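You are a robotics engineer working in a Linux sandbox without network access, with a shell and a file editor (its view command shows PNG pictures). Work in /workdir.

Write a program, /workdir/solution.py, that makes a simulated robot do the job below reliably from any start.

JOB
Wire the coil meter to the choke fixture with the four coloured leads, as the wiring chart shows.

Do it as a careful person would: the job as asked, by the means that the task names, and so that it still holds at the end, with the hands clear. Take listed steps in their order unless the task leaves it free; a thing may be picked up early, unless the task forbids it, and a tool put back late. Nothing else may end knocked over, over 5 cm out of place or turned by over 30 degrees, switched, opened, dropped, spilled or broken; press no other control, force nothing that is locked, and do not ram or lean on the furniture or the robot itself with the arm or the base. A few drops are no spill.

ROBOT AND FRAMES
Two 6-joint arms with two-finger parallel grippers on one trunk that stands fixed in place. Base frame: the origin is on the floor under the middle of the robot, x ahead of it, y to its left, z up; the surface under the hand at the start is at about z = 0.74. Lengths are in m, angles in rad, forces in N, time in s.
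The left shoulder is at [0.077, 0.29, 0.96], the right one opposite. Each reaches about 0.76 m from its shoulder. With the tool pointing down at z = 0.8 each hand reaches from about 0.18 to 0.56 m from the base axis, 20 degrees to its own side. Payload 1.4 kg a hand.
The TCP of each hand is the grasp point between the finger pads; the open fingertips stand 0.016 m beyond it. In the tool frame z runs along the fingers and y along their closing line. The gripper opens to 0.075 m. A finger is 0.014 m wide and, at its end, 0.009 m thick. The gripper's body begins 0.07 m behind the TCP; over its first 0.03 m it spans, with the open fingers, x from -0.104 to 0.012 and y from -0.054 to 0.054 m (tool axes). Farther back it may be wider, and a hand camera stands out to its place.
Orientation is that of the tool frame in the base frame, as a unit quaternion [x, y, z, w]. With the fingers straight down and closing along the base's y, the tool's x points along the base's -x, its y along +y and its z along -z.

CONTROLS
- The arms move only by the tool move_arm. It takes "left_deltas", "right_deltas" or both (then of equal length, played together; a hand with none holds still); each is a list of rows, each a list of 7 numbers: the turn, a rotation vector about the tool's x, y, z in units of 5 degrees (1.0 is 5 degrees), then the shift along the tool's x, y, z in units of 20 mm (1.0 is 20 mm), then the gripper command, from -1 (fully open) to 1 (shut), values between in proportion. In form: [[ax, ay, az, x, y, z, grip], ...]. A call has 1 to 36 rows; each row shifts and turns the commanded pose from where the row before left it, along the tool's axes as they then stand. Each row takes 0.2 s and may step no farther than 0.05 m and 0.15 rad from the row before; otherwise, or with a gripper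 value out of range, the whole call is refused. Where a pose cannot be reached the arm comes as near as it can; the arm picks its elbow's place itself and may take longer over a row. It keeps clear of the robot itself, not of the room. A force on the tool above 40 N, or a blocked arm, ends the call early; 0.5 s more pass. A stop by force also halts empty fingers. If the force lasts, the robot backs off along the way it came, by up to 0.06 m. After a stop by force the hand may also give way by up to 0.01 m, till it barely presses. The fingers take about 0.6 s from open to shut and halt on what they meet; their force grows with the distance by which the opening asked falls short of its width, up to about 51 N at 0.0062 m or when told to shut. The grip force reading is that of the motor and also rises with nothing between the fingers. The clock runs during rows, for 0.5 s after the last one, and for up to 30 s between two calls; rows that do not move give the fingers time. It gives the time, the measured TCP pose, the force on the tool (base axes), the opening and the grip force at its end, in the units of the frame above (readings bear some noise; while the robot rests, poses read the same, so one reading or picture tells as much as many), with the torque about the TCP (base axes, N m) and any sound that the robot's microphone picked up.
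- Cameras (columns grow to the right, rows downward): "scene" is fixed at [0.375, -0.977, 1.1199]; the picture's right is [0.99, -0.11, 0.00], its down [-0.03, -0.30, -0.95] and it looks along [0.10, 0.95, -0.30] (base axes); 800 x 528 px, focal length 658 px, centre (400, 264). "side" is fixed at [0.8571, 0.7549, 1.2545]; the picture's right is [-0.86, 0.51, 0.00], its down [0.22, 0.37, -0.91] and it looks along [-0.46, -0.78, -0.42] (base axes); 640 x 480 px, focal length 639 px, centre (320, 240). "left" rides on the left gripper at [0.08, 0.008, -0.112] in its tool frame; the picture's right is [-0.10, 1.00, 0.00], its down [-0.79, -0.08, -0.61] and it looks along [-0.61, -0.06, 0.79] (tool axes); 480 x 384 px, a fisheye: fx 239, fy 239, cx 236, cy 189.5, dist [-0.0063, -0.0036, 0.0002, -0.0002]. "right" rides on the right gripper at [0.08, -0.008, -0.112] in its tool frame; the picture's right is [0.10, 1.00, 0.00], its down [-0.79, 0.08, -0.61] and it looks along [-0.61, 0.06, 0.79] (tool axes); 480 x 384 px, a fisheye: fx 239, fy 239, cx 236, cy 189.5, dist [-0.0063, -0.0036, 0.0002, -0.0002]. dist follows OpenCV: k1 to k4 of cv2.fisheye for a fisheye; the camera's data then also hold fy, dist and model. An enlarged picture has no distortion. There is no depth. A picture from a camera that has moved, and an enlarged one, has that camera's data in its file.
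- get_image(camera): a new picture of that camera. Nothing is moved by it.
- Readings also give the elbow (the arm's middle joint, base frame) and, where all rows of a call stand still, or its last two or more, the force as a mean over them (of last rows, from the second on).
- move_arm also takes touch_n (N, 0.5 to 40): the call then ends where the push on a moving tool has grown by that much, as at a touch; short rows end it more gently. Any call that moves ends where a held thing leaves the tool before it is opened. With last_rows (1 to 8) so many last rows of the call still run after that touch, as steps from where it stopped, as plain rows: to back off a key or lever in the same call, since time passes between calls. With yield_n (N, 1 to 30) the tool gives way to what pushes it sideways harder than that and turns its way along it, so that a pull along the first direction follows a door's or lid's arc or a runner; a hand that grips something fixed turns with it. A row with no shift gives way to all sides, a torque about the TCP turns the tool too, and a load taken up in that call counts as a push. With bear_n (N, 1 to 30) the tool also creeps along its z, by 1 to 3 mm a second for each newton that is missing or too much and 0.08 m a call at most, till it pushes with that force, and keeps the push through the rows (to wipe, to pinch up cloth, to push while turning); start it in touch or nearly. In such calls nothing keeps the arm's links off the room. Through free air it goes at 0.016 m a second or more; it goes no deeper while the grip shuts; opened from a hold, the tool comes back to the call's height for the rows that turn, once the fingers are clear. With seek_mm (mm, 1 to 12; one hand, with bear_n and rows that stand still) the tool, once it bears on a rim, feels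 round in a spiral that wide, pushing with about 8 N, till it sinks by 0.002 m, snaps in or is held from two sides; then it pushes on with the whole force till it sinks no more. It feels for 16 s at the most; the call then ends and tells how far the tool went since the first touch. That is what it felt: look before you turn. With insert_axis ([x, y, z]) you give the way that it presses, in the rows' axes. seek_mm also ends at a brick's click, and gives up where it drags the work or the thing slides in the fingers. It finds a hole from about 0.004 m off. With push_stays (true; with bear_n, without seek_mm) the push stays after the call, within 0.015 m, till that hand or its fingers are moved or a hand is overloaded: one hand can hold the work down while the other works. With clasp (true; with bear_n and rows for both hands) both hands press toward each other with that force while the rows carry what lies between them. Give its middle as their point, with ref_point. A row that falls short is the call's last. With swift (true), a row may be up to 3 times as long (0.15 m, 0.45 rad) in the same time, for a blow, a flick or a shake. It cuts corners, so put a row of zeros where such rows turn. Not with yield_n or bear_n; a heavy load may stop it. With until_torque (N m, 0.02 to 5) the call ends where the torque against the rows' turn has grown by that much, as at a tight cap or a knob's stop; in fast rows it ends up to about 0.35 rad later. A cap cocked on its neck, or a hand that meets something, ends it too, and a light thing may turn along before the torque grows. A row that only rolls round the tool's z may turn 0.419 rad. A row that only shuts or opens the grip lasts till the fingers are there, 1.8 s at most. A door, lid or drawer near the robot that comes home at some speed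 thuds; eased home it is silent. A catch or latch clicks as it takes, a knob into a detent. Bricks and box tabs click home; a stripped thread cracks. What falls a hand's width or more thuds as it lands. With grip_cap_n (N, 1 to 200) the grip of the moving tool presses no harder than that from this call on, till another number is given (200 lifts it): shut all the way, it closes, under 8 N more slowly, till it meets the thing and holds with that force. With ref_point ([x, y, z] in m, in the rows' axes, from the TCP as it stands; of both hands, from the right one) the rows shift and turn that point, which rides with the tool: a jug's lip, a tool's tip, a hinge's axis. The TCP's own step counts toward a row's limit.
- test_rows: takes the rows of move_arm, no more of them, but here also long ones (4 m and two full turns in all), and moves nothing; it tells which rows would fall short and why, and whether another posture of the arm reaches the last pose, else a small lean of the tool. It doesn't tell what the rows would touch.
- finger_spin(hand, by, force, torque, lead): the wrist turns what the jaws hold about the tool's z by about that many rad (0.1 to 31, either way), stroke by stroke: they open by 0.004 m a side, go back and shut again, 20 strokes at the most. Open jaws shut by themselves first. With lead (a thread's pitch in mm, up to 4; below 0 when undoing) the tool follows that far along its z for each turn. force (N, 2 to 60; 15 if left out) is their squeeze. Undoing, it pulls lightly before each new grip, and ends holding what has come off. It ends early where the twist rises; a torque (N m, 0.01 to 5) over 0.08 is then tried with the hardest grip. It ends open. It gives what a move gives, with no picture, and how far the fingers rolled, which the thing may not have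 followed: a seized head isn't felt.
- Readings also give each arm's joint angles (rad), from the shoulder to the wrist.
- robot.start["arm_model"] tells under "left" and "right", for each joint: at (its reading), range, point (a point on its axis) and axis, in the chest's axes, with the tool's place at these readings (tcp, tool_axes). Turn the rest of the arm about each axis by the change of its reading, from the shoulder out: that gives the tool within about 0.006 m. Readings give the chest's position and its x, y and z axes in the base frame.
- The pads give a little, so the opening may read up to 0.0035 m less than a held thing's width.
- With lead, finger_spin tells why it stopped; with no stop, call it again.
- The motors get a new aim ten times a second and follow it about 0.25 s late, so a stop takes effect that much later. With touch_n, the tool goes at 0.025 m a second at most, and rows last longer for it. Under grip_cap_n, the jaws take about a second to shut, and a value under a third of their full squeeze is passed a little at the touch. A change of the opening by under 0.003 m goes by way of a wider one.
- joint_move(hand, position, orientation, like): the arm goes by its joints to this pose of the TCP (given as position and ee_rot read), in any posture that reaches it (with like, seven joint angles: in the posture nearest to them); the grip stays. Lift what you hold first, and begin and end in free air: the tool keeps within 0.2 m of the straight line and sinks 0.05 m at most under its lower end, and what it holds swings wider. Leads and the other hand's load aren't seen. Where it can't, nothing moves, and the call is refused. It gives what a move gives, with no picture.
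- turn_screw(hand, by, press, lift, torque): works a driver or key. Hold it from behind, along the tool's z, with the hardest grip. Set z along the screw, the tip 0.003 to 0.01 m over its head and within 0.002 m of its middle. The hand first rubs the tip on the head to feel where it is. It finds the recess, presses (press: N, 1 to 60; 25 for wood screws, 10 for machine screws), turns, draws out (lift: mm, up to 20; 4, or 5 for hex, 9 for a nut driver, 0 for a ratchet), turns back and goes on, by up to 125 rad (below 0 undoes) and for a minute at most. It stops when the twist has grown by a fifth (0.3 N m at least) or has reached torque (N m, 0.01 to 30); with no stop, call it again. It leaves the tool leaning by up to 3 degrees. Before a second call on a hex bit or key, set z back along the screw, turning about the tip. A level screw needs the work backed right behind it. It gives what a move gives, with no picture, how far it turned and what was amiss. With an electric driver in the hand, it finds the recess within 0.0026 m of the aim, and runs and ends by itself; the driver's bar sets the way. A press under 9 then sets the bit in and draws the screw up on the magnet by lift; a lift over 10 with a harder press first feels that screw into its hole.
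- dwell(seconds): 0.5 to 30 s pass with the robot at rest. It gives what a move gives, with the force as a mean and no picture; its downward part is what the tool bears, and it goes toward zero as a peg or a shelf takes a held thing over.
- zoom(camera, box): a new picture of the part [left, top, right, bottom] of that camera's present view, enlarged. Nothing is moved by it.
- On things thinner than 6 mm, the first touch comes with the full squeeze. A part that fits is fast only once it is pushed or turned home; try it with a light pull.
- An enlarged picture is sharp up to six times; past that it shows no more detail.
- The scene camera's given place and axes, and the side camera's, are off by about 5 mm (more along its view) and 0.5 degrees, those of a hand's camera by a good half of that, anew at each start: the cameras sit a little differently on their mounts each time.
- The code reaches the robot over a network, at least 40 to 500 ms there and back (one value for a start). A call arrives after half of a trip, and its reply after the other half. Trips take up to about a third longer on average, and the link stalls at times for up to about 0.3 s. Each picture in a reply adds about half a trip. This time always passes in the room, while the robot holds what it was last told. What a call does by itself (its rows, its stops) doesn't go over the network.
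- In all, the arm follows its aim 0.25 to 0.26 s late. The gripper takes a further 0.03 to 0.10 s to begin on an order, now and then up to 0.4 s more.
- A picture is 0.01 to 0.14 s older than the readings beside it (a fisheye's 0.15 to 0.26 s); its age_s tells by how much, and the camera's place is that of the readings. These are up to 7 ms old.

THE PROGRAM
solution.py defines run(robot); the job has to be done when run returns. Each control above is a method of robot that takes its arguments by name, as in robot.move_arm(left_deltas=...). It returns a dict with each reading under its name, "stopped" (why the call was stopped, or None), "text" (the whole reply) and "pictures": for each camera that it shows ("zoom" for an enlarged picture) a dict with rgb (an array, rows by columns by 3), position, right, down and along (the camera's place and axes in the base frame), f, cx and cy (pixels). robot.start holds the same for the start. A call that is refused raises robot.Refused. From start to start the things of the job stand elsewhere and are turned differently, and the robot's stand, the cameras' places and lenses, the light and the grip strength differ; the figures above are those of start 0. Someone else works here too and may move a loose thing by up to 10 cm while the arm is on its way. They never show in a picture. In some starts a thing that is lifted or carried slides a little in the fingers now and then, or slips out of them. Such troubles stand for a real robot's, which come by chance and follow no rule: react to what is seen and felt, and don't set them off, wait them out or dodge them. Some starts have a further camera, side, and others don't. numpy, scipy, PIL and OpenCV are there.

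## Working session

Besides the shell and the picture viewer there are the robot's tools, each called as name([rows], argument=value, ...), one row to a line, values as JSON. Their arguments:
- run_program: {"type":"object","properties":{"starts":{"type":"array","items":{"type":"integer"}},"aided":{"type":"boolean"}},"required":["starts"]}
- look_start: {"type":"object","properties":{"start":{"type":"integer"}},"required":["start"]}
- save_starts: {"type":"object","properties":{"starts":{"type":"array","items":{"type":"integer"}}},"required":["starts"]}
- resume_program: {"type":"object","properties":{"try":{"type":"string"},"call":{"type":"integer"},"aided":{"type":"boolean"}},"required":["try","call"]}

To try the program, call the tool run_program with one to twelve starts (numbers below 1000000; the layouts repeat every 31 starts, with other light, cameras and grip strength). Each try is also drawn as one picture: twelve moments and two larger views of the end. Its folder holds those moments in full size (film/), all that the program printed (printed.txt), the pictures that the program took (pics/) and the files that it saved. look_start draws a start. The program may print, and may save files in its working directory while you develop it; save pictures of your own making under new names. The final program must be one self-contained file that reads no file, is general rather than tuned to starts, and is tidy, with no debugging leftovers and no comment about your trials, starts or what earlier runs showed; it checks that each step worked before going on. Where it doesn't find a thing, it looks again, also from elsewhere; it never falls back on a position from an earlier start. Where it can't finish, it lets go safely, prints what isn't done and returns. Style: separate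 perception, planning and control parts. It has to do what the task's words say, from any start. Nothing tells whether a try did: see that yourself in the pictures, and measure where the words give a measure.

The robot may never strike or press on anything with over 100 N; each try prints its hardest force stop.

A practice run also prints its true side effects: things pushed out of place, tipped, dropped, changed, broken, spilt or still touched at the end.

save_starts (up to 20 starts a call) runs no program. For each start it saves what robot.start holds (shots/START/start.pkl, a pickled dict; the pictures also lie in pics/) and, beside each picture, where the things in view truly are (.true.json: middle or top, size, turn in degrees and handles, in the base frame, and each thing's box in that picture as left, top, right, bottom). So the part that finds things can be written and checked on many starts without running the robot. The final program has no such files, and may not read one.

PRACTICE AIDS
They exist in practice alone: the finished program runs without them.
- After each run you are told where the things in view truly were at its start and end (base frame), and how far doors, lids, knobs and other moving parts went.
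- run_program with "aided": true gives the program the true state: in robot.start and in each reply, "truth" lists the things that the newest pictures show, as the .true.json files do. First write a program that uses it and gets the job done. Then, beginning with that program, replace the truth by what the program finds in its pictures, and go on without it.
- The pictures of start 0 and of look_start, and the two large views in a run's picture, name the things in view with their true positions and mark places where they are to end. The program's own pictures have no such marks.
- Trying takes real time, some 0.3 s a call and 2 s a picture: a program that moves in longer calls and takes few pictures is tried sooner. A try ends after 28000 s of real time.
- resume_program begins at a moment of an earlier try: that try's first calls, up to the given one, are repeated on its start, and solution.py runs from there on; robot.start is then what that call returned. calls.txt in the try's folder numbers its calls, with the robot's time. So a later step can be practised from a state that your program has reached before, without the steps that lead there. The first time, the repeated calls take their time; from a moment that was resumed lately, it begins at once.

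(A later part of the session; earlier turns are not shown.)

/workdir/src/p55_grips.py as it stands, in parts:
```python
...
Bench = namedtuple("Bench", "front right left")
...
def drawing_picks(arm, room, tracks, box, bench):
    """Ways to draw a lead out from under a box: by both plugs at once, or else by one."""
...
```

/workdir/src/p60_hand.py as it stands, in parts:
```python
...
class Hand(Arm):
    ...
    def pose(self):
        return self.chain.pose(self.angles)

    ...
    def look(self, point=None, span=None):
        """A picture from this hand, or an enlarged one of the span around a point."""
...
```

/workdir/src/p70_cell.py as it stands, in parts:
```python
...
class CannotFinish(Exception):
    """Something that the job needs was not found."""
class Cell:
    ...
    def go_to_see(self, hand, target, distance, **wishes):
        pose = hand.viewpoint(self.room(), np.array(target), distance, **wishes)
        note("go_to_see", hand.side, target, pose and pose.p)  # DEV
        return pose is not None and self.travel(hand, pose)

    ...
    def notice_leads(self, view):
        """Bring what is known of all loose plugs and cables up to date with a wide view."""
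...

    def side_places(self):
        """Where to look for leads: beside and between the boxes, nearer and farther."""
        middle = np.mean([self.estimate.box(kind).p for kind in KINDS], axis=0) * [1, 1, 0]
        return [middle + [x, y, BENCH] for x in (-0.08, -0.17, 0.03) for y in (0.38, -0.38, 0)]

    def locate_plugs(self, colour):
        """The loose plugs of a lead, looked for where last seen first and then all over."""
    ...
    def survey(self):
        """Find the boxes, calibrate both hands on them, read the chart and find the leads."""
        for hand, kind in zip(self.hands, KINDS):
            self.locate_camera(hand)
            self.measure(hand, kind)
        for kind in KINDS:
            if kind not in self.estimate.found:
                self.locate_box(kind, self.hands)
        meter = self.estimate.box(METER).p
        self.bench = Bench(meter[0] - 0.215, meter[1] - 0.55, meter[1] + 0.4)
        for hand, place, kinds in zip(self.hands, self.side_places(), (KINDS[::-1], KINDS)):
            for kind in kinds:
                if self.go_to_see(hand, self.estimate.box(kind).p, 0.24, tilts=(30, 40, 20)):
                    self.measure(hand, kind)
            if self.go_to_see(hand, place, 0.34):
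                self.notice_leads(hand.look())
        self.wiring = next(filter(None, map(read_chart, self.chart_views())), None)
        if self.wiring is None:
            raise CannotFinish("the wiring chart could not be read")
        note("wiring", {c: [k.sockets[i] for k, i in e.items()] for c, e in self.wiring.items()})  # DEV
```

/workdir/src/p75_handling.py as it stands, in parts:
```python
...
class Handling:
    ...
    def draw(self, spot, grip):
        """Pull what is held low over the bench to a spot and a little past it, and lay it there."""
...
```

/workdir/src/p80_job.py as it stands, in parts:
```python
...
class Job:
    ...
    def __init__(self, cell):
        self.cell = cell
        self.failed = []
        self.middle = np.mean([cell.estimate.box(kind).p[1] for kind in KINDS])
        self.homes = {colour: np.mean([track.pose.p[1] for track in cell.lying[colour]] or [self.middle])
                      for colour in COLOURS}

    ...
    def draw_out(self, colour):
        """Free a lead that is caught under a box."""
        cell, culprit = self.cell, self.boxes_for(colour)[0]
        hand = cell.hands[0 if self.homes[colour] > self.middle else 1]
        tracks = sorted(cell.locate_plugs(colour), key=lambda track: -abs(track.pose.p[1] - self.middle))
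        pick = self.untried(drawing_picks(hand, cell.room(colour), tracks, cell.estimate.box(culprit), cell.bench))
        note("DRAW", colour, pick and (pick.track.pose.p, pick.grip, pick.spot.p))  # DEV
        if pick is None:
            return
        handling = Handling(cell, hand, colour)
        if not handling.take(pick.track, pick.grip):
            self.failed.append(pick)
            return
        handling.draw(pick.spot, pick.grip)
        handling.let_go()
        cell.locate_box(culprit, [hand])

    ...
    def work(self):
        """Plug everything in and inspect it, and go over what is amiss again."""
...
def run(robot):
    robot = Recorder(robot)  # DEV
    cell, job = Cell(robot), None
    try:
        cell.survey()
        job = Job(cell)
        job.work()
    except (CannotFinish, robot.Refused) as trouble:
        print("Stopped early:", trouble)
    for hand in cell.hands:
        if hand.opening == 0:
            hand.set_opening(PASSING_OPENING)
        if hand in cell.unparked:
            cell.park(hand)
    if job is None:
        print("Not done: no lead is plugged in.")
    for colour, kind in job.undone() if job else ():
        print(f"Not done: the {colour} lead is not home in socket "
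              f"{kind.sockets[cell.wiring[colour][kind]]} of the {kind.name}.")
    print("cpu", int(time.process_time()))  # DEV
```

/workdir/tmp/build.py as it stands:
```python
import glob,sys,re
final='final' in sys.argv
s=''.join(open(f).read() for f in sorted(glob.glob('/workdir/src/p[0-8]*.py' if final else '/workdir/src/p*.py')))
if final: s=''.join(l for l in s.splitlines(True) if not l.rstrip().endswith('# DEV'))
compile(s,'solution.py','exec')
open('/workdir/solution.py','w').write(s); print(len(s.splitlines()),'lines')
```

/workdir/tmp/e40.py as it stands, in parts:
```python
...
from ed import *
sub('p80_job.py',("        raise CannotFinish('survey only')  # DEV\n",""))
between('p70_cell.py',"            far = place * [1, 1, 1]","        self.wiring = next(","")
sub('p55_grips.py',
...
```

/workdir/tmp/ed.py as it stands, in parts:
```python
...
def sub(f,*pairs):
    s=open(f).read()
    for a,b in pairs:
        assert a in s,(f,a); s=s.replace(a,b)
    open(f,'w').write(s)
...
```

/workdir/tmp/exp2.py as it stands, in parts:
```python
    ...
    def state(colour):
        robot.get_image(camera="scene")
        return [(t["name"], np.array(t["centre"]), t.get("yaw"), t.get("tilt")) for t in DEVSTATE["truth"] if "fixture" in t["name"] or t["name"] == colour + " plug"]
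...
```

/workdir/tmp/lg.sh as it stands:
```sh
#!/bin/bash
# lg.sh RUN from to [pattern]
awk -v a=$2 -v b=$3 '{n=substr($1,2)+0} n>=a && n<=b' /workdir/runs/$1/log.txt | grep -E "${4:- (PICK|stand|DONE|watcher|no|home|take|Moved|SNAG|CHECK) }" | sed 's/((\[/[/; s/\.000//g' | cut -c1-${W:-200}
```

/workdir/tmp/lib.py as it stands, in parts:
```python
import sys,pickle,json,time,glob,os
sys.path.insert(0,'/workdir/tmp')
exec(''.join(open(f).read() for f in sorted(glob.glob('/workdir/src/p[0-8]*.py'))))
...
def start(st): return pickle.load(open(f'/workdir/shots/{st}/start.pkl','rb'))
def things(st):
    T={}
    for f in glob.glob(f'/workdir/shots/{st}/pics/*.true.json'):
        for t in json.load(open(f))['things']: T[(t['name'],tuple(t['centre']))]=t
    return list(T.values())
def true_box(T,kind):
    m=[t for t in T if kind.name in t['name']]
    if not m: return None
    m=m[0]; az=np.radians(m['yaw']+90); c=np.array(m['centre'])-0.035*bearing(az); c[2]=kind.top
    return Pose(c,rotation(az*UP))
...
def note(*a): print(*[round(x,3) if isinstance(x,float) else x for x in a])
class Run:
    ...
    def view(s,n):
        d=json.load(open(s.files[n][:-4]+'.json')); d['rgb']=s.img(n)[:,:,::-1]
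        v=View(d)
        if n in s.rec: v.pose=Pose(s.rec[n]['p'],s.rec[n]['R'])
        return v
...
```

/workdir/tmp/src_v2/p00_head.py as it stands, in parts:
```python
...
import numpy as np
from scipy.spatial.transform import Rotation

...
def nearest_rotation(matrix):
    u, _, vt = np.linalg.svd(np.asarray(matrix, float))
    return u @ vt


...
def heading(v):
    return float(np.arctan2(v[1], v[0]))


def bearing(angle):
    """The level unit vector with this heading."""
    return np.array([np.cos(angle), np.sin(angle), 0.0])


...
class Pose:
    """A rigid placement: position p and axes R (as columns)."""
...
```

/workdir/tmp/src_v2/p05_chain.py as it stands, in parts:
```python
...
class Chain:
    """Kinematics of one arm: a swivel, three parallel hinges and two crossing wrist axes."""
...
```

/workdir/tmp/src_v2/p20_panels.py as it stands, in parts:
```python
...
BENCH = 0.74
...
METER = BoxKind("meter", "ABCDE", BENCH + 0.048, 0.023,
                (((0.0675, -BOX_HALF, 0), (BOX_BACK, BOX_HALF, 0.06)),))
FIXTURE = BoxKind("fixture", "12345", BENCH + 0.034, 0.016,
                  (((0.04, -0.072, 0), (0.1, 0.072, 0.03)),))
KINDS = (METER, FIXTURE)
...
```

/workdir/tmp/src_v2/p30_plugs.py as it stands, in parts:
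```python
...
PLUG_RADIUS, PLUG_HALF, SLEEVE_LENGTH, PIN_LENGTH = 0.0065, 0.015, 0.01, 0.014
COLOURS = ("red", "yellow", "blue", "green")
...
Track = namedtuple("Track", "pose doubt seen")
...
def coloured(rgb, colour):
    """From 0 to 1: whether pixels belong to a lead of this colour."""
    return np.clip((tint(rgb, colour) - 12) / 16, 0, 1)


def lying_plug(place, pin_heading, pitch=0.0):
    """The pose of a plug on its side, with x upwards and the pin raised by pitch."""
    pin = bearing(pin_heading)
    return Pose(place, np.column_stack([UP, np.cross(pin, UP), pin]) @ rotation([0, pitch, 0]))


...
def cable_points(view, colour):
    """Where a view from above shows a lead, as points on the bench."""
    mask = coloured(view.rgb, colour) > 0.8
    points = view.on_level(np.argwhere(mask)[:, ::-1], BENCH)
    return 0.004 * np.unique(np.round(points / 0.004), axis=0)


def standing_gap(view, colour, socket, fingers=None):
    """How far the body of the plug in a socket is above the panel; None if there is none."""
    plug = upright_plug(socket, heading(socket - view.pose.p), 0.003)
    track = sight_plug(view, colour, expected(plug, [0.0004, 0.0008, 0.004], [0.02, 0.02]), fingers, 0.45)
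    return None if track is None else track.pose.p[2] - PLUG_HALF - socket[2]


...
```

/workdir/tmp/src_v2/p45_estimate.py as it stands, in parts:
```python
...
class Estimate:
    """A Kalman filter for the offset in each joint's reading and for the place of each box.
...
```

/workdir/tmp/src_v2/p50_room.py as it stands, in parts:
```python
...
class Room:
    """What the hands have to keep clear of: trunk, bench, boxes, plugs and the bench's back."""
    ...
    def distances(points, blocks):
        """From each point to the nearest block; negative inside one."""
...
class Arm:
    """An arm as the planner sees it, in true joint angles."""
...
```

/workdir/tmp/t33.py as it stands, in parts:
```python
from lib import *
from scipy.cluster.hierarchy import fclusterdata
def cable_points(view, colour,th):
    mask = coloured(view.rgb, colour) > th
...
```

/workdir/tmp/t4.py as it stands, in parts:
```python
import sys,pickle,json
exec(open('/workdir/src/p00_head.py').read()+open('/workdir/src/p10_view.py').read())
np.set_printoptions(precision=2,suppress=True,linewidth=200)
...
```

```bash
cd /workdir/src; cat > ../tmp/e41.py <<'E'
import sys; sys.path.insert(0,'/workdir/tmp')
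from ed import *
sub('p00_head.py',("from scipy.spatial.transform","from scipy.cluster.hierarchy import fclusterdata\nfrom scipy.spatial.transform"))
sub('p30_plugs.py',("    mask = coloured(view.rgb, colour) > 0.8\n","    mask = coloured(view.rgb, colour) > 0.4\n"),
('''def standing_gap(''','''def cable_runs(points, plugs):
    """The unbroken runs of cable points that lead away from some plugs."""
    near = points[np.linalg.norm(points - plugs[0], axis=1) < 0.36]
    labels = fclusterdata(np.vstack([plugs, near])[:, :2], 0.013, "distance")
    return [run for label in set(labels[:len(plugs)]) if len(run := near[labels[len(plugs):] == label])]


def standing_gap('''))
sub('p70_cell.py',
('''            if self.go_to_see(hand, place, 0.34):
                self.notice_leads(hand.look())
''','''            farther = place + [0.14, -0.06 * np.sign(place[1]), 0]
            for target, distance, tilts in ((place, 0.34, (10, 20, 30)), (farther, 0.4, (28, 35, 20))):
                if self.go_to_see(hand, target, distance, tilts=tilts):
                    self.notice_leads(hand.look())
'''),
('''    def side_places(self):''','''    def seems_caught(self, colour):
        """Whether a lead's cable breaks off at a box instead of running from plug to plug."""
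        plugs, room = [track.pose.p for track in self.lying[colour]], self.room()
        runs = cable_runs(self.cables[colour], plugs) if len(plugs) == 2 else []
        return len(runs) == 2 and room.distances(np.vstack(runs), room.boxes).min() < 0.01

    def side_places(self):'''))
sub('p80_job.py',
('''        self.failed = []
''','''        self.failed = []
        self.caught = {colour for colour in COLOURS if cell.seems_caught(colour)}
        note("caught", self.caught)  # DEV
'''),
('''        handling.draw(pick.spot, pick.grip)
''','''        self.caught.discard(colour)
        handling.draw(pick.spot, pick.grip)
'''),
('''        job.work()
''','''        for colour in list(job.caught):  # DEV
            job.draw_out(colour)  # DEV
            cell.locate_plugs(colour)  # DEV
        raise CannotFinish("test")  # DEV
        job.work()
'''))
E
python ../tmp/e41.py; cd ../tmp; cat > t34.py <<'E'
from lib import *
for st,c in [(1,'blue'),(3,'blue'),(7,'blue'),(14,'blue'),(15,'blue'),(18,'blue'),(20,'blue'),(24,'blue'),(4,'red'),(5,'red'),(9,'red'),(14,'red'),(20,'red'),(24,'red'),(24,'green'),(29,'red')]:
    d=start(st); T=things(st); chest=Pose(d['chest position'],nearest_rotation(np.array(d['chest axes']).T)); E=Estimate(); E.state[[3,9]]=-0.08
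    arms=[Arm(s,Chain(d['arm_model'][s],chest),E) for s in ('left','right')]
    boxes={k:true_box(T,k) for k in KINDS}; m=boxes[METER].p; bench=Bench(m[0]-.215,m[1]-.55,m[1]+.4)
    L=[]
    for t in T:
        if t['name']==c+' plug':
            h=np.radians(t['yaw']-90); p=np.array(t['centre'])+-0.003*bearing(h); p[2]=BENCH+PLUG_RADIUS; L.append(lying_plug(p,h))
    room=Room(boxes,[],L); k=METER if c=='blue' else FIXTURE; t0=time.time()
    pk=next(drawing_picks(arms[k is FIXTURE],room,[Track(p,0,0) for p in L],boxes[k],bench),None)
    print(st,c,len(L),pk and (pk.track.pose.p,round(np.degrees(heading(pk.track.pose.R[:,2]))),np.degrees(pk.grip.tilt),round(pk.grip.aside*1e3),pk.spot.p,round(np.degrees(heading(pk.spot.R[:,2])))),round(time.time()-t0,2))
E
python t34.py; python build.py
```

```text
1 blue 2 (array([0.432, 0.254, 0.746]), 150, np.float64(12.000000000000002), -22, array([0.312, 0.445, 0.746]), 130) 0.03
3 blue 2 (array([0.437, 0.299, 0.746]), 143, np.float64(12.000000000000002), -22, array([0.362, 0.495, 0.746]), 130) 0.02
7 blue 2 (array([0.411, 0.217, 0.746]), 173, np.float64(12.000000000000002), -23, array([0.362, 0.495, 0.746]), 130) 0.01
14 blue 2 (array([0.376, 0.263, 0.746]), 147, np.float64(12.000000000000002), -22, array([0.313, 0.495, 0.746]), 130) 0.02
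15 blue 2 (array([0.303, 0.215, 0.746]), 158, np.float64(12.000000000000002), -22, array([0.312, 0.495, 0.746]), 130) 0.02
18 blue 2 (array([0.436, 0.276, 0.746]), 150, np.float64(12.000000000000002), -22, array([0.312, 0.445, 0.746]), 130) 0.04
20 blue 2 (array([0.329, 0.227, 0.746]), 167, np.float64(12.000000000000002), -22, array([0.313, 0.445, 0.746]), 130) 0.03
24 blue 2 (array([0.352, 0.352, 0.746]), 166, np.float64(12.000000000000002), -22, array([0.363, 0.595, 0.746]), 130) 0.02
4 red 2 (array([ 0.331, -0.324,  0.746]), -157, np.float64(12.000000000000002), -22, array([ 0.363, -0.468,  0.746]), -120) 0.02
5 red 2 (array([ 0.334, -0.233,  0.746]), -180, np.float64(12.000000000000002), -22, array([ 0.356, -0.435,  0.746]), -120) 0.11
9 red 2 (array([ 0.3  , -0.334,  0.746]), -152, np.float64(12.000000000000002), -22, array([ 0.302, -0.526,  0.746]), -120) 0.01
14 red 2 (array([ 0.286, -0.218,  0.746]), -162, np.float64(12.000000000000002), -22, array([ 0.379, -0.428,  0.746]), -130) 0.01
20 red 2 None 0.12
24 red 2 (array([ 0.329, -0.047,  0.746]), -174, np.float64(12.000000000000002), -22, array([ 0.373, -0.332,  0.746]), -130) 0.01
24 green 2 (array([ 0.327, -0.178,  0.746]), -146, np.float64(12.000000000000002), -22, array([ 0.373, -0.332,  0.746]), -130) 0.01
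29 red 2 (array([ 0.349, -0.131,  0.746]), 179, np.float64(12.000000000000002), -22, array([ 0.343, -0.419,  0.746]), -140) 0.01
2205 lines
```

```bash
cd /workdir/src; sed -i 's/meter\[1\] - 0.55/meter[1] - 0.62/' p70_cell.py; python ../tmp/build.py
```

```text
2205 lines
```

run_program(starts=[1,3,7,14,15,20,4,9,24,29], aided=true)

```text
start 1: the program ran to its end; ended at 41 s after 25 calls; force stops 0; side effects: none; picture: runs/019_start1/film.png
truly, at the start (base frame, m): red lead middle [0.541, -0.327, 0.743]; red plug middle [0.385, -0.308, 0.746], turned -77.0 degrees; red plug middle [0.396, -0.351, 0.746], turned -77.0 degrees; yellow lead middle [0.566, 0.347, 0.743]; yellow plug middle [0.425, 0.413, 0.746], turned -101.0 degrees; yellow plug middle [0.417, 0.37, 0.746], turned -101.0 degrees; blue lead middle [0.551, 0.16, 0.743]; blue plug middle [0.429, 0.255, 0.746], turned -120.0 degrees; blue plug middle [0.408, 0.216, 0.746], turned -120.0 degrees; green lead middle [0.456, -0.467, 0.743]; green plug middle [0.305, -0.439, 0.746], turned -92.0 degrees; green plug middle [0.303, -0.483, 0.746], turned -92.0 degrees; coil meter middle [0.487, 0.065, 0.794], turned -90.0 degrees; choke fixture middle [0.429, -0.162, 0.771], turned -96.0 degrees
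truly, at the end (base frame, m): red lead middle [0.541, -0.327, 0.743]; red plug middle [0.385, -0.308, 0.746], turned -77.0 degrees; red plug middle [0.396, -0.351, 0.746], turned -77.0 degrees; yellow lead middle [0.566, 0.347, 0.743]; yellow plug middle [0.425, 0.413, 0.746], turned -101.0 degrees; yellow plug middle [0.417, 0.37, 0.746], turned -101.0 degrees; blue lead middle [0.551, 0.16, 0.743]; blue plug middle [0.429, 0.255, 0.746], turned -120.0 degrees; blue plug middle [0.408, 0.216, 0.746], turned -120.0 degrees; green lead middle [0.456, -0.467, 0.743]; green plug middle [0.305, -0.439, 0.746], turned -92.0 degrees; green plug middle [0.303, -0.483, 0.746], turned -92.0 degrees; choke fixture middle [0.429, -0.162, 0.771], turned -96.0 degrees
Stopped early: test
Not done: the yellow lead is not home in socket B of the meter.
Not done: the yellow lead is not home in socket 1 of the fixture.
Not done: the green lead is not home in socket 5 of the fixture.
Not done: the green lead is not home in socket E of the meter.
Not done: the blue lead is not home in socket D of the meter.
Not done: the blue lead is not home in socket 4 of the fixture.
Not done: the red lead is not home in socket 2 of the fixture.
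Not done: the red lead is not home in socket A of the meter.
cpu 11

start 3: the program ran to its end; ended at 103 s after 58 calls; force stops 0; side effects: none; picture: runs/019_start3/film.png
truly, at the start (base frame, m): red lead middle [0.498, -0.34, 0.743]; red plug middle [0.361, -0.268, 0.746], turned -108.0 degrees; red plug middle [0.347, -0.31, 0.746], turned -107.0 degrees; yellow lead middle [0.518, 0.479, 0.743]; yellow plug middle [0.363, 0.473, 0.746], turned -79.0 degrees; yellow plug middle [0.371, 0.43, 0.746], turned -79.0 degrees; blue lead middle [0.544, 0.192, 0.743]; blue plug middle [0.435, 0.301, 0.746], turned -127.0 degrees; blue plug middle [0.408, 0.266, 0.746], turned -127.0 degrees; green lead middle [0.487, -0.396, 0.743]; green plug middle [0.336, -0.393, 0.746], turned -88.0 degrees; green plug middle [0.335, -0.415, 0.746], turned -85.0 degrees; choke fixture middle [0.513, -0.108, 0.771], turned -85.0 degrees; coil meter middle [0.537, 0.115, 0.795], turned -90.0 degrees
truly, at the end (base frame, m): red lead middle [0.498, -0.34, 0.743]; red plug middle [0.361, -0.268, 0.746], turned -108.0 degrees; red plug middle [0.347, -0.31, 0.746], turned -107.0 degrees; yellow lead middle [0.518, 0.481, 0.743]; yellow plug middle [0.362, 0.485, 0.746], turned -84.0 degrees; yellow plug middle [0.371, 0.43, 0.747], turned -79.0 degrees; blue lead middle [0.425, 0.336, 0.746]; blue plug middle [0.355, 0.465, 0.752], turned -156.0 degrees; blue plug middle [0.344, 0.454, 0.749], turned -174.0 degrees; green lead middle [0.487, -0.396, 0.743]; green plug middle [0.336, -0.393, 0.746], turned -88.0 degrees; green plug middle [0.335, -0.415, 0.746], turned -85.0 degrees; coil meter middle [0.444, 0.214, 0.794], turned -47.0 degrees
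Stopped early: test
Not done: the yellow lead is not home in socket B of the meter.
Not done: the yellow lead is not home in socket 1 of the fixture.
Not done: the green lead is not home in socket 5 of the fixture.
Not done: the green lead is not home in socket E of the meter.
Not done: the red lead is not home in socket 2 of the fixture.
Not done: the red lead is not home in socket A of the meter.
Not done: the blue lead is not home in socket D of the meter.
Not done: the blue lead is not home in socket 4 of the fixture.
cpu 14

start 7: the program ran to its end; ended at 47 s after 25 calls; force stops 0; side effects: none; picture: runs/019_start7/film.png
truly, at the start (base frame, m): red lead middle [0.551, -0.264, 0.743]; red plug middle [0.413, -0.288, 0.746], turned -74.0 degrees; red plug middle [0.426, -0.33, 0.746], turned -74.0 degrees; yellow lead middle [0.538, 0.37, 0.743]; yellow plug middle [0.415, 0.463, 0.746], turned -119.0 degrees; yellow plug middle [0.394, 0.424, 0.746], turned -119.0 degrees; blue lead middle [0.51, 0.151, 0.797]; blue plug middle [0.408, 0.217, 0.746], turned -97.0 degrees; blue plug middle [0.402, 0.172, 0.746], turned -97.0 degrees; green lead middle [0.502, -0.376, 0.743]; green plug middle [0.353, -0.412, 0.746], turned -68.0 degrees; green plug middle [0.369, -0.453, 0.746], turned -68.0 degrees; choke fixture middle [0.474, -0.122, 0.771], turned -121.0 degrees; coil meter middle [0.537, 0.115, 0.794], turned -90.0 degrees
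truly, at the end (base frame, m): red lead middle [0.551, -0.264, 0.743]; red plug middle [0.413, -0.288, 0.746], turned -74.0 degrees; red plug middle [0.426, -0.33, 0.746], turned -74.0 degrees; yellow lead middle [0.538, 0.37, 0.743]; yellow plug middle [0.415, 0.463, 0.746], turned -119.0 degrees; yellow plug middle [0.394, 0.424, 0.746], turned -119.0 degrees; blue lead middle [0.51, 0.151, 0.797]; blue plug middle [0.408, 0.217, 0.746], turned -97.0 degrees; blue plug middle [0.402, 0.172, 0.746], turned -97.0 degrees; green lead middle [0.502, -0.376, 0.743]; green plug middle [0.353, -0.412, 0.746], turned -68.0 degrees; green plug middle [0.369, -0.453, 0.746], turned -68.0 degrees
Stopped early: test
Not done: the yellow lead is not home in socket B of the meter.
Not done: the yellow lead is not home in socket 1 of the fixture.
Not done: the green lead is not home in socket 5 of the fixture.
Not done: the green lead is not home in socket E of the meter.
Not done: the red lead is not home in socket 2 of the fixture.
Not done: the red lead is not home in socket A of the meter.
Not done: the blue lead is not home in socket D of the meter.
Not done: the blue lead is not home in socket 4 of the fixture.
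cpu 12

start 14: the program ran to its end; ended at 200 s after 107 calls; force stops 0; side effects: none; picture: runs/019_start14/film.png
truly, at the start (base frame, m): red lead middle [0.434, -0.193, 0.743]; red plug middle [0.283, -0.219, 0.746], turned -72.0 degrees; red plug middle [0.296, -0.261, 0.746], turned -72.0 degrees; yellow lead middle [0.571, 0.536, 0.743]; yellow plug middle [0.419, 0.509, 0.746], turned -72.0 degrees; yellow plug middle [0.433, 0.467, 0.746], turned -72.0 degrees; blue lead middle [0.49, 0.163, 0.743]; blue plug middle [0.373, 0.265, 0.746], turned -123.0 degrees; blue plug middle [0.349, 0.227, 0.746], turned -123.0 degrees; green lead middle [0.458, -0.287, 0.743]; green plug middle [0.313, -0.338, 0.746], turned -62.0 degrees; green plug middle [0.333, -0.377, 0.746], turned -62.0 degrees; coil meter middle [0.488, 0.115, 0.795], turned -90.0 degrees; choke fixture middle [0.535, -0.106, 0.772], turned -91.0 degrees
truly, at the end (base frame, m): red lead middle [0.442, -0.318, 0.744]; red plug middle [0.352, -0.439, 0.747], turned -35.0 degrees; red plug middle [0.361, -0.449, 0.746], turned -37.0 degrees; yellow lead middle [0.571, 0.536, 0.743]; yellow plug middle [0.419, 0.509, 0.746], turned -72.0 degrees; yellow plug middle [0.433, 0.467, 0.746], turned -72.0 degrees; blue lead middle [0.399, 0.348, 0.743]; blue plug middle [0.311, 0.477, 0.747], turned -146.0 degrees; blue plug middle [0.302, 0.46, 0.747], turned -151.0 degrees; green lead middle [0.461, -0.312, 0.743]; green plug middle [0.303, -0.343, 0.747], turned -81.0 degrees; green plug middle [0.332, -0.377, 0.747], turned -67.0 degrees; coil meter middle [0.399, 0.289, 0.795], turned -99.0 degrees
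Stopped early: test
Not done: the yellow lead is not home in socket B of the meter.
Not done: the yellow lead is not home in socket 1 of the fixture.
Not done: the green lead is not home in socket 5 of the fixture.
Not done: the green lead is not home in socket E of the meter.
Not done: the red lead is not home in socket 2 of the fixture.
Not done: the red lead is not home in socket A of the meter.
Not done: the blue lead is not home in socket D of the meter.
Not done: the blue lead is not home in socket 4 of the fixture.
cpu 27

start 15: the program ran to its end; ended at 116 s after 78 calls; force stops 0; side effects: none; picture: runs/019_start15/film.png
truly, at the start (base frame, m): red lead middle [0.45, -0.279, 0.744]; red plug middle [0.336, -0.179, 0.746], turned -120.0 degrees; red plug middle [0.306, -0.218, 0.746], turned -120.0 degrees; yellow lead middle [0.461, 0.39, 0.743]; yellow plug middle [0.323, 0.458, 0.746], turned -108.0 degrees; yellow plug middle [0.309, 0.416, 0.746], turned -108.0 degrees; blue lead middle [0.433, 0.138, 0.743]; blue plug middle [0.3, 0.216, 0.746], turned -112.0 degrees; blue plug middle [0.284, 0.175, 0.746], turned -112.0 degrees; green lead middle [0.445, -0.3, 0.744]; green plug middle [0.29, -0.302, 0.746], turned -87.0 degrees; green plug middle [0.298, -0.339, 0.746], turned -82.0 degrees; coil meter middle [0.487, 0.115, 0.795], turned -90.0 degrees; choke fixture middle [0.498, -0.127, 0.771], turned -100.0 degrees
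truly, at the end (base frame, m): red lead middle [0.45, -0.279, 0.744]; red plug middle [0.336, -0.179, 0.746], turned -120.0 degrees; red plug middle [0.306, -0.218, 0.746], turned -120.0 degrees; yellow lead middle [0.462, 0.391, 0.743]; yellow plug middle [0.323, 0.458, 0.746], turned -107.0 degrees; yellow plug middle [0.309, 0.416, 0.747], turned -107.0 degrees; blue lead middle [0.379, 0.332, 0.745]; blue plug middle [0.318, 0.471, 0.758], turned -147.0 degrees; blue plug middle [0.302, 0.462, 0.755], turned -151.0 degrees; green lead middle [0.445, -0.3, 0.744]; green plug middle [0.29, -0.302, 0.746], turned -87.0 degrees; green plug middle [0.298, -0.339, 0.746], turned -82.0 degrees; coil meter middle [0.403, 0.277, 0.795], turned -128.0 degrees
Stopped early: test
Not done: the yellow lead is not home in socket B of the meter.
Not done: the yellow lead is not home in socket 1 of the fixture.
Not done: the green lead is not home in socket 5 of the fixture.
Not done: the green lead is not home in socket E of the meter.
Not done: the red lead is not home in socket 2 of the fixture.
Not done: the red lead is not home in socket A of the meter.
Not done: the blue lead is not home in socket D of the meter.
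Not done: the blue lead is not home in socket 4 of the fixture.
cpu 21

start 20: the program ran to its end; ended at 150 s after 80 calls; force stops 0; side effects: none; picture: runs/019_start20/film.png
truly, at the start (base frame, m): red lead middle [0.419, -0.263, 0.743]; red plug middle [0.285, -0.339, 0.746], turned -52.0 degrees; red plug middle [0.313, -0.374, 0.746], turned -52.0 degrees; yellow lead middle [0.543, 0.386, 0.743]; yellow plug middle [0.389, 0.393, 0.746], turned -84.0 degrees; yellow plug middle [0.393, 0.349, 0.746], turned -84.0 degrees; blue lead middle [0.47, 0.172, 0.743]; blue plug middle [0.326, 0.228, 0.746], turned -103.0 degrees; blue plug middle [0.316, 0.185, 0.746], turned -103.0 degrees; green lead middle [0.477, -0.453, 0.743]; green plug middle [0.324, -0.437, 0.746], turned -88.0 degrees; green plug middle [0.326, -0.481, 0.746], turned -88.0 degrees; choke fixture middle [0.415, -0.165, 0.772], turned -94.0 degrees; coil meter middle [0.488, 0.065, 0.794], turned -90.0 degrees
truly, at the end (base frame, m): red lead middle [0.337, -0.386, 0.749]; red plug middle [0.264, -0.514, 0.746], turned 163.0 degrees; red plug middle [0.275, -0.526, 0.747], turned -31.0 degrees; yellow lead middle [0.543, 0.386, 0.743]; yellow plug middle [0.389, 0.393, 0.746], turned -84.0 degrees; yellow plug middle [0.393, 0.349, 0.747], turned -84.0 degrees; blue lead middle [0.4, 0.287, 0.746]; blue plug middle [0.317, 0.424, 0.748], turned -138.0 degrees; blue plug middle [0.315, 0.401, 0.747], turned -146.0 degrees; green lead middle [0.477, -0.453, 0.743]; green plug middle [0.324, -0.437, 0.747], turned -88.0 degrees; green plug middle [0.326, -0.481, 0.746], turned -88.0 degrees; choke fixture middle [0.351, -0.218, 0.772], turned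 -130.0 degrees
Stopped early: test
Not done: the yellow lead is not home in socket B of the meter.
Not done: the yellow lead is not home in socket 1 of the fixture.
Not done: the green lead is not home in socket 5 of the fixture.
Not done: the green lead is not home in socket E of the meter.
Not done: the red lead is not home in socket 2 of the fixture.
Not done: the red lead is not home in socket A of the meter.
Not done: the blue lead is not home in socket D of the meter.
Not done: the blue lead is not home in socket 4 of the fixture.
cpu 19

start 4: the program ran to its end; ended at 152 s after 82 calls; force stops 0; side effects: none; picture: runs/019_start4/film.png
truly, at the start (base frame, m): red lead middle [0.477, -0.286, 0.743]; red plug middle [0.328, -0.325, 0.746], turned -67.0 degrees; red plug middle [0.346, -0.366, 0.746], turned -67.0 degrees; yellow lead middle [0.489, 0.323, 0.743]; yellow plug middle [0.346, 0.381, 0.746], turned -104.0 degrees; yellow plug middle [0.336, 0.338, 0.746], turned -104.0 degrees; blue lead middle [0.524, 0.211, 0.743]; blue plug middle [0.379, 0.182, 0.746], turned -84.0 degrees; blue plug middle [0.384, 0.138, 0.746], turned -84.0 degrees; green lead middle [0.563, -0.447, 0.743]; green plug middle [0.413, -0.477, 0.746], turned -70.0 degrees; green plug middle [0.427, -0.518, 0.746], turned -70.0 degrees; choke fixture middle [0.512, -0.173, 0.772], turned -115.0 degrees; coil meter middle [0.537, 0.065, 0.794], turned -90.0 degrees
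truly, at the end (base frame, m): red lead middle [0.431, -0.372, 0.743]; red plug middle [0.347, -0.495, 0.747], turned -27.0 degrees; red plug middle [0.357, -0.507, 0.746], turned -31.0 degrees; yellow lead middle [0.489, 0.323, 0.743]; yellow plug middle [0.346, 0.381, 0.747], turned -104.0 degrees; yellow plug middle [0.336, 0.338, 0.746], turned -104.0 degrees; blue lead middle [0.471, 0.346, 0.746]; blue plug middle [0.353, 0.432, 0.747], turned -139.0 degrees; blue plug middle [0.339, 0.425, 0.747], turned -140.0 degrees; green lead middle [0.563, -0.447, 0.743]; green plug middle [0.413, -0.477, 0.746], turned -70.0 degrees; green plug middle [0.427, -0.518, 0.746], turned -70.0 degrees; choke fixture middle [0.471, -0.2, 0.772], turned -135.0 degrees
Stopped early: test
Not done: the green lead is not home in socket 5 of the fixture.
Not done: the green lead is not home in socket E of the meter.
Not done: the yellow lead is not home in socket B of the meter.
Not done: the yellow lead is not home in socket 1 of the fixture.
Not done: the red lead is not home in socket 2 of the fixture.
Not done: the red lead is not home in socket A of the meter.
Not done: the blue lead is not home in socket D of the meter.
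Not done: the blue lead is not home in socket 4 of the fixture.
cpu 23

start 9: the program ran to its end; ended at 94 s after 53 calls; force stops 0; side effects: none; picture: runs/019_start9/film.png
truly, at the start (base frame, m): red lead middle [0.441, -0.281, 0.743]; red plug middle [0.297, -0.335, 0.747], turned -62.0 degrees; red plug middle [0.318, -0.374, 0.746], turned -61.0 degrees; yellow lead middle [0.505, 0.227, 0.744]; yellow plug middle [0.383, 0.321, 0.746], turned -120.0 degrees; yellow plug middle [0.363, 0.285, 0.746], turned -123.0 degrees; blue lead middle [0.456, 0.202, 0.744]; blue plug middle [0.309, 0.224, 0.746], turned -90.0 degrees; blue plug middle [0.297, 0.184, 0.746], turned -91.0 degrees; green lead middle [0.521, -0.488, 0.743]; green plug middle [0.386, -0.456, 0.746], turned -95.0 degrees; green plug middle [0.383, -0.5, 0.746], turned -95.0 degrees; choke fixture middle [0.442, -0.217, 0.772], turned -107.0 degrees; coil meter middle [0.488, 0.015, 0.794], turned -90.0 degrees; wiring chart middle [0.73, -0.295, 0.873], turned -97.0 degrees
truly, at the end (base frame, m): red lead middle [0.361, -0.412, 0.743]; red plug middle [0.28, -0.535, 0.747], turned -31.0 degrees; red plug middle [0.294, -0.549, 0.746], turned -39.0 degrees; yellow lead middle [0.505, 0.227, 0.744]; yellow plug middle [0.383, 0.321, 0.746], turned -120.0 degrees; yellow plug middle [0.363, 0.285, 0.746], turned -123.0 degrees; blue lead middle [0.456, 0.202, 0.744]; blue plug middle [0.309, 0.224, 0.746], turned -90.0 degrees; blue plug middle [0.297, 0.184, 0.746], turned -91.0 degrees; green lead middle [0.521, -0.488, 0.743]; green plug middle [0.386, -0.456, 0.746], turned -95.0 degrees; green plug middle [0.383, -0.5, 0.746], turned -95.0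 degrees; choke fixture middle [0.384, -0.286, 0.772], turned -133.0 degrees
Stopped early: test
Not done: the yellow lead is not home in socket B of the meter.
Not done: the yellow lead is not home in socket 1 of the fixture.
Not done: the green lead is not home in socket 5 of the fixture.
Not done: the green lead is not home in socket E of the meter.
Not done: the blue lead is not home in socket D of the meter.
Not done: the blue lead is not home in socket 4 of the fixture.
Not done: the red lead is not home in socket 2 of the fixture.
Not done: the red lead is not home in socket A of the meter.
cpu 19

start 24: the program ran to its end; ended at 187 s after 103 calls; force stops 0; side effects: none; picture: runs/019_start24/film.png
truly, at the start (base frame, m): red lead middle [0.48, -0.052, 0.743]; red plug middle [0.326, -0.047, 0.746], turned -84.0 degrees; red plug middle [0.331, -0.09, 0.746], turned -84.0 degrees; yellow lead middle [0.596, 0.418, 0.743]; yellow plug middle [0.491, 0.531, 0.746], turned -129.0 degrees; yellow plug middle [0.464, 0.497, 0.746], turned -129.0 degrees; blue lead middle [0.479, 0.301, 0.769]; blue plug middle [0.349, 0.353, 0.746], turned -104.0 degrees; blue plug middle [0.338, 0.311, 0.746], turned -104.0 degrees; green lead middle [0.464, -0.113, 0.743]; green plug middle [0.325, -0.18, 0.746], turned -56.0 degrees; green plug middle [0.35, -0.216, 0.746], turned -56.0 degrees; choke fixture middle [0.544, -0.023, 0.773], turned -100.0 degrees; coil meter middle [0.538, 0.215, 0.794], turned -90.0 degrees
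truly, at the end (base frame, m): red lead middle [0.43, -0.168, 0.743]; red plug middle [0.332, -0.369, 0.747], turned -32.0 degrees; red plug middle [0.347, -0.152, 0.747], turned -69.0 degrees; yellow lead middle [0.596, 0.418, 0.743]; yellow plug middle [0.491, 0.531, 0.746], turned -129.0 degrees; yellow plug middle [0.464, 0.497, 0.747], turned -128.0 degrees; blue lead middle [0.456, 0.452, 0.744]; blue plug middle [0.366, 0.561, 0.746], turned -132.0 degrees; blue plug middle [0.351, 0.548, 0.746], turned -136.0 degrees; green lead middle [0.448, -0.172, 0.743]; green plug middle [0.369, -0.289, 0.747], turned -28.0 degrees; green plug middle [0.378, -0.315, 0.747], turned -23.0 degrees
Stopped early: test
Not done: the yellow lead is not home in socket B of the meter.
Not done: the yellow lead is not home in socket 1 of the fixture.
Not done: the green lead is not home in socket 5 of the fixture.
Not done: the green lead is not home in socket E of the meter.
Not done: the blue lead is not home in socket D of the meter.
Not done: the blue lead is not home in socket 4 of the fixture.
Not done: the red lead is not home in socket 2 of the fixture.
Not done: the red lead is not home in socket A of the meter.
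cpu 19

start 29: the program ran to its end; ended at 100 s after 57 calls; force stops 0; side effects: none; picture: runs/019_start29/film.png
truly, at the start (base frame, m): red lead middle [0.499, -0.155, 0.743]; red plug middle [0.346, -0.131, 0.746], turned -91.0 degrees; red plug middle [0.346, -0.175, 0.746], turned -91.0 degrees; yellow lead middle [0.548, 0.343, 0.743]; yellow plug middle [0.415, 0.394, 0.746], turned -122.0 degrees; yellow plug middle [0.392, 0.356, 0.746], turned -122.0 degrees; blue lead middle [0.64, 0.317, 0.743]; blue plug middle [0.483, 0.308, 0.746], turned -65.0 degrees; blue plug middle [0.502, 0.269, 0.746], turned -65.0 degrees; green lead middle [0.546, -0.488, 0.743]; green plug middle [0.414, -0.409, 0.746], turned -113.0 degrees; green plug middle [0.397, -0.449, 0.746], turned -113.0 degrees; coil meter middle [0.537, 0.115, 0.794], turned -90.0 degrees; choke fixture middle [0.532, -0.111, 0.772], turned -88.0 degrees
truly, at the end (base frame, m): red lead middle [0.441, -0.348, 0.744]; red plug middle [0.35, -0.462, 0.747], turned -34.0 degrees; red plug middle [0.36, -0.473, 0.748], turned -36.0 degrees; yellow lead middle [0.548, 0.343, 0.743]; yellow plug middle [0.415, 0.394, 0.746], turned -122.0 degrees; yellow plug middle [0.392, 0.356, 0.746], turned -122.0 degrees; blue lead middle [0.64, 0.317, 0.743]; blue plug middle [0.483, 0.308, 0.746], turned -65.0 degrees; blue plug middle [0.502, 0.269, 0.746], turned -65.0 degrees; green lead middle [0.546, -0.488, 0.743]; green plug middle [0.414, -0.409, 0.747], turned -113.0 degrees; green plug middle [0.397, -0.449, 0.747], turned -113.0 degrees; choke fixture middle [0.466, -0.258, 0.772], turned -76.0 degrees
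Stopped early: test
Not done: the green lead is not home in socket 5 of the fixture.
Not done: the green lead is not home in socket E of the meter.
Not done: the yellow lead is not home in socket B of the meter.
Not done: the yellow lead is not home in socket 1 of the fixture.
Not done: the blue lead is not home in socket D of the meter.
Not done: the blue lead is not home in socket 4 of the fixture.
Not done: the red lead is not home in socket 2 of the fixture.
Not done: the red lead is not home in socket A of the meter.
cpu 18
```

```bash
cd /workdir/tmp; for s in 3 15 29 14; do echo == $s; W=130 ./lg.sh 019_start$s 20 200 " (TUG|DRAW|caught) "; done; for s in 1 7; do W=170 ./lg.sh 019_start$s 0 200 " (noticed|caught) "; done
```

```text
== 3
#27 47s caught {'blue'}
#31 55s DRAW blue ([0.444 0.302 0.745] (0.209 False -0.022) [0.371 0.497 0.746])
#39 72s TUG 23.5 [0.435 0.295 0.771]
#40 73s TUG 46.2 [0.438 0.315 0.775]
#41 75s TUG 47.4 [0.419 0.355 0.776]
#42 77s TUG 47.8 [0.395 0.392 0.776]
#43 79s TUG 49.9 [0.368 0.430 0.775]
#44 81s TUG 53.8 [0.349 0.469 0.776]
== 15
#24 39s caught {'blue'}
#28 46s DRAW blue ([0.300 0.216 0.746] (0.209 False -0.022) [0.312 0.497 0.746])
#36 60s TUG 15.9 [0.301 0.221 0.774]
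#37 62s TUG 36.4 [0.321 0.260 0.780]
#38 63s TUG 43.4 [0.328 0.309 0.781]
#39 65s TUG 36.5 [0.320 0.355 0.779]
#40 67s TUG 34.4 [0.313 0.394 0.778]
#41 69s TUG 37.6 [0.306 0.438 0.776]
#42 70s TUG 44.5 [0.301 0.482 0.775]
== 29
#24 44s caught {'red'}
#27 48s DRAW red ([0.356 -0.174 0.745] (0.209 False 0.022) [0.370 -0.493 0.746])
#36 65s TUG 9.8 [0.361 -0.176 0.770]
#37 67s TUG 31.8 [0.380 -0.215 0.776]
#38 69s TUG 45.0 [0.389 -0.255 0.779]
#39 71s TUG 50.1 [0.390 -0.291 0.781]
#40 73s TUG 40.5 [0.381 -0.344 0.779]
#41 74s TUG 45.4 [0.374 -0.382 0.777]
#42 76s TUG 48.2 [0.368 -0.426 0.775]
#43 78s TUG 43.8 [0.361 -0.479 0.775]
== 14
#24 49s caught {'blue', 'red'}
#28 57s DRAW blue ([0.382 0.263 0.746] (0.209 False -0.022) [0.321 0.494 0.746])
#36 75s TUG 23.5 [0.376 0.258 0.771]
#37 77s TUG 48.9 [0.385 0.293 0.778]
#38 79s TUG 43.5 [0.365 0.341 0.777]
#39 81s TUG 42.4 [0.345 0.385 0.778]
#40 83s TUG 44.1 [0.326 0.427 0.776]
#41 85s TUG 50.0 [0.304 0.472 0.775]
#80 147s DRAW red ([0.308 -0.263 0.746] (0.209 False 0.022) [0.369 -0.486 0.746])
#89 166s TUG 7.6 [0.310 -0.268 0.772]
#90 168s TUG 26.1 [0.337 -0.307 0.777]
#91 170s TUG 40.6 [0.360 -0.344 0.779]
#92 172s TUG 50.5 [0.371 -0.376 0.779]
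#93 174s TUG 46.7 [0.370 -0.419 0.778]
#94 176s TUG 52.0 [0.376 -0.464 0.777]
#13 16s noticed yellow [0.436 0.418 0.745] 168.9) ([0.425 0.374 0.747] 168.6))
#13 16s noticed blue [0.414 0.219 0.747] 149.5) ([0.436 0.257 0.747] 150.0))
#15 18s noticed yellow [0.436 0.414 0.747] 168.7) ([0.429 0.371 0.746] 168.6))
#15 18s noticed blue [0.438 0.253 0.747] 151.0) ([0.415 0.216 0.746] 149.8))
#22 34s noticed red [0.377 -0.318 0.747] -166.9) ([0.387 -0.361 0.747] -166.9))
#22 34s noticed green [0.294 -0.493 0.746] 176.9) ([0.296 -0.449 0.745] 177.2))
#24 37s noticed red [0.381 -0.316 0.745] -166.6) ([0.392 -0.359 0.746] -166.5))
#24 37s caught set()
#13 18s noticed yellow [0.411 0.479 0.747] 152.5) ([0.391 0.440 0.746] 152.1))
#13 18s noticed blue [0.404 0.191 0.747] 174.4) ([0.409 0.234 0.746] 173.7))
#15 22s noticed yellow [0.414 0.476 0.747] 152.2) ([0.394 0.436 0.746] 152.3))
#15 22s noticed blue [0.409 0.183 0.745] 174.0) ([0.414 0.228 0.745] 174.1))
#22 40s noticed red [0.411 -0.286 0.747] -163.2) ([0.425 -0.328 0.745] -162.8))
#22 40s noticed green [0.371 -0.451 0.746] -156.2) ([0.354 -0.410 0.746] -156.5))
#24 42s noticed red [0.429 -0.326 0.745] -163.1) ([0.415 -0.284 0.747] -163.0))
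#24 42s noticed green [0.375 -0.449 0.746] -156.3) ([0.358 -0.409 0.746] -156.5))
#24 42s caught set()
```

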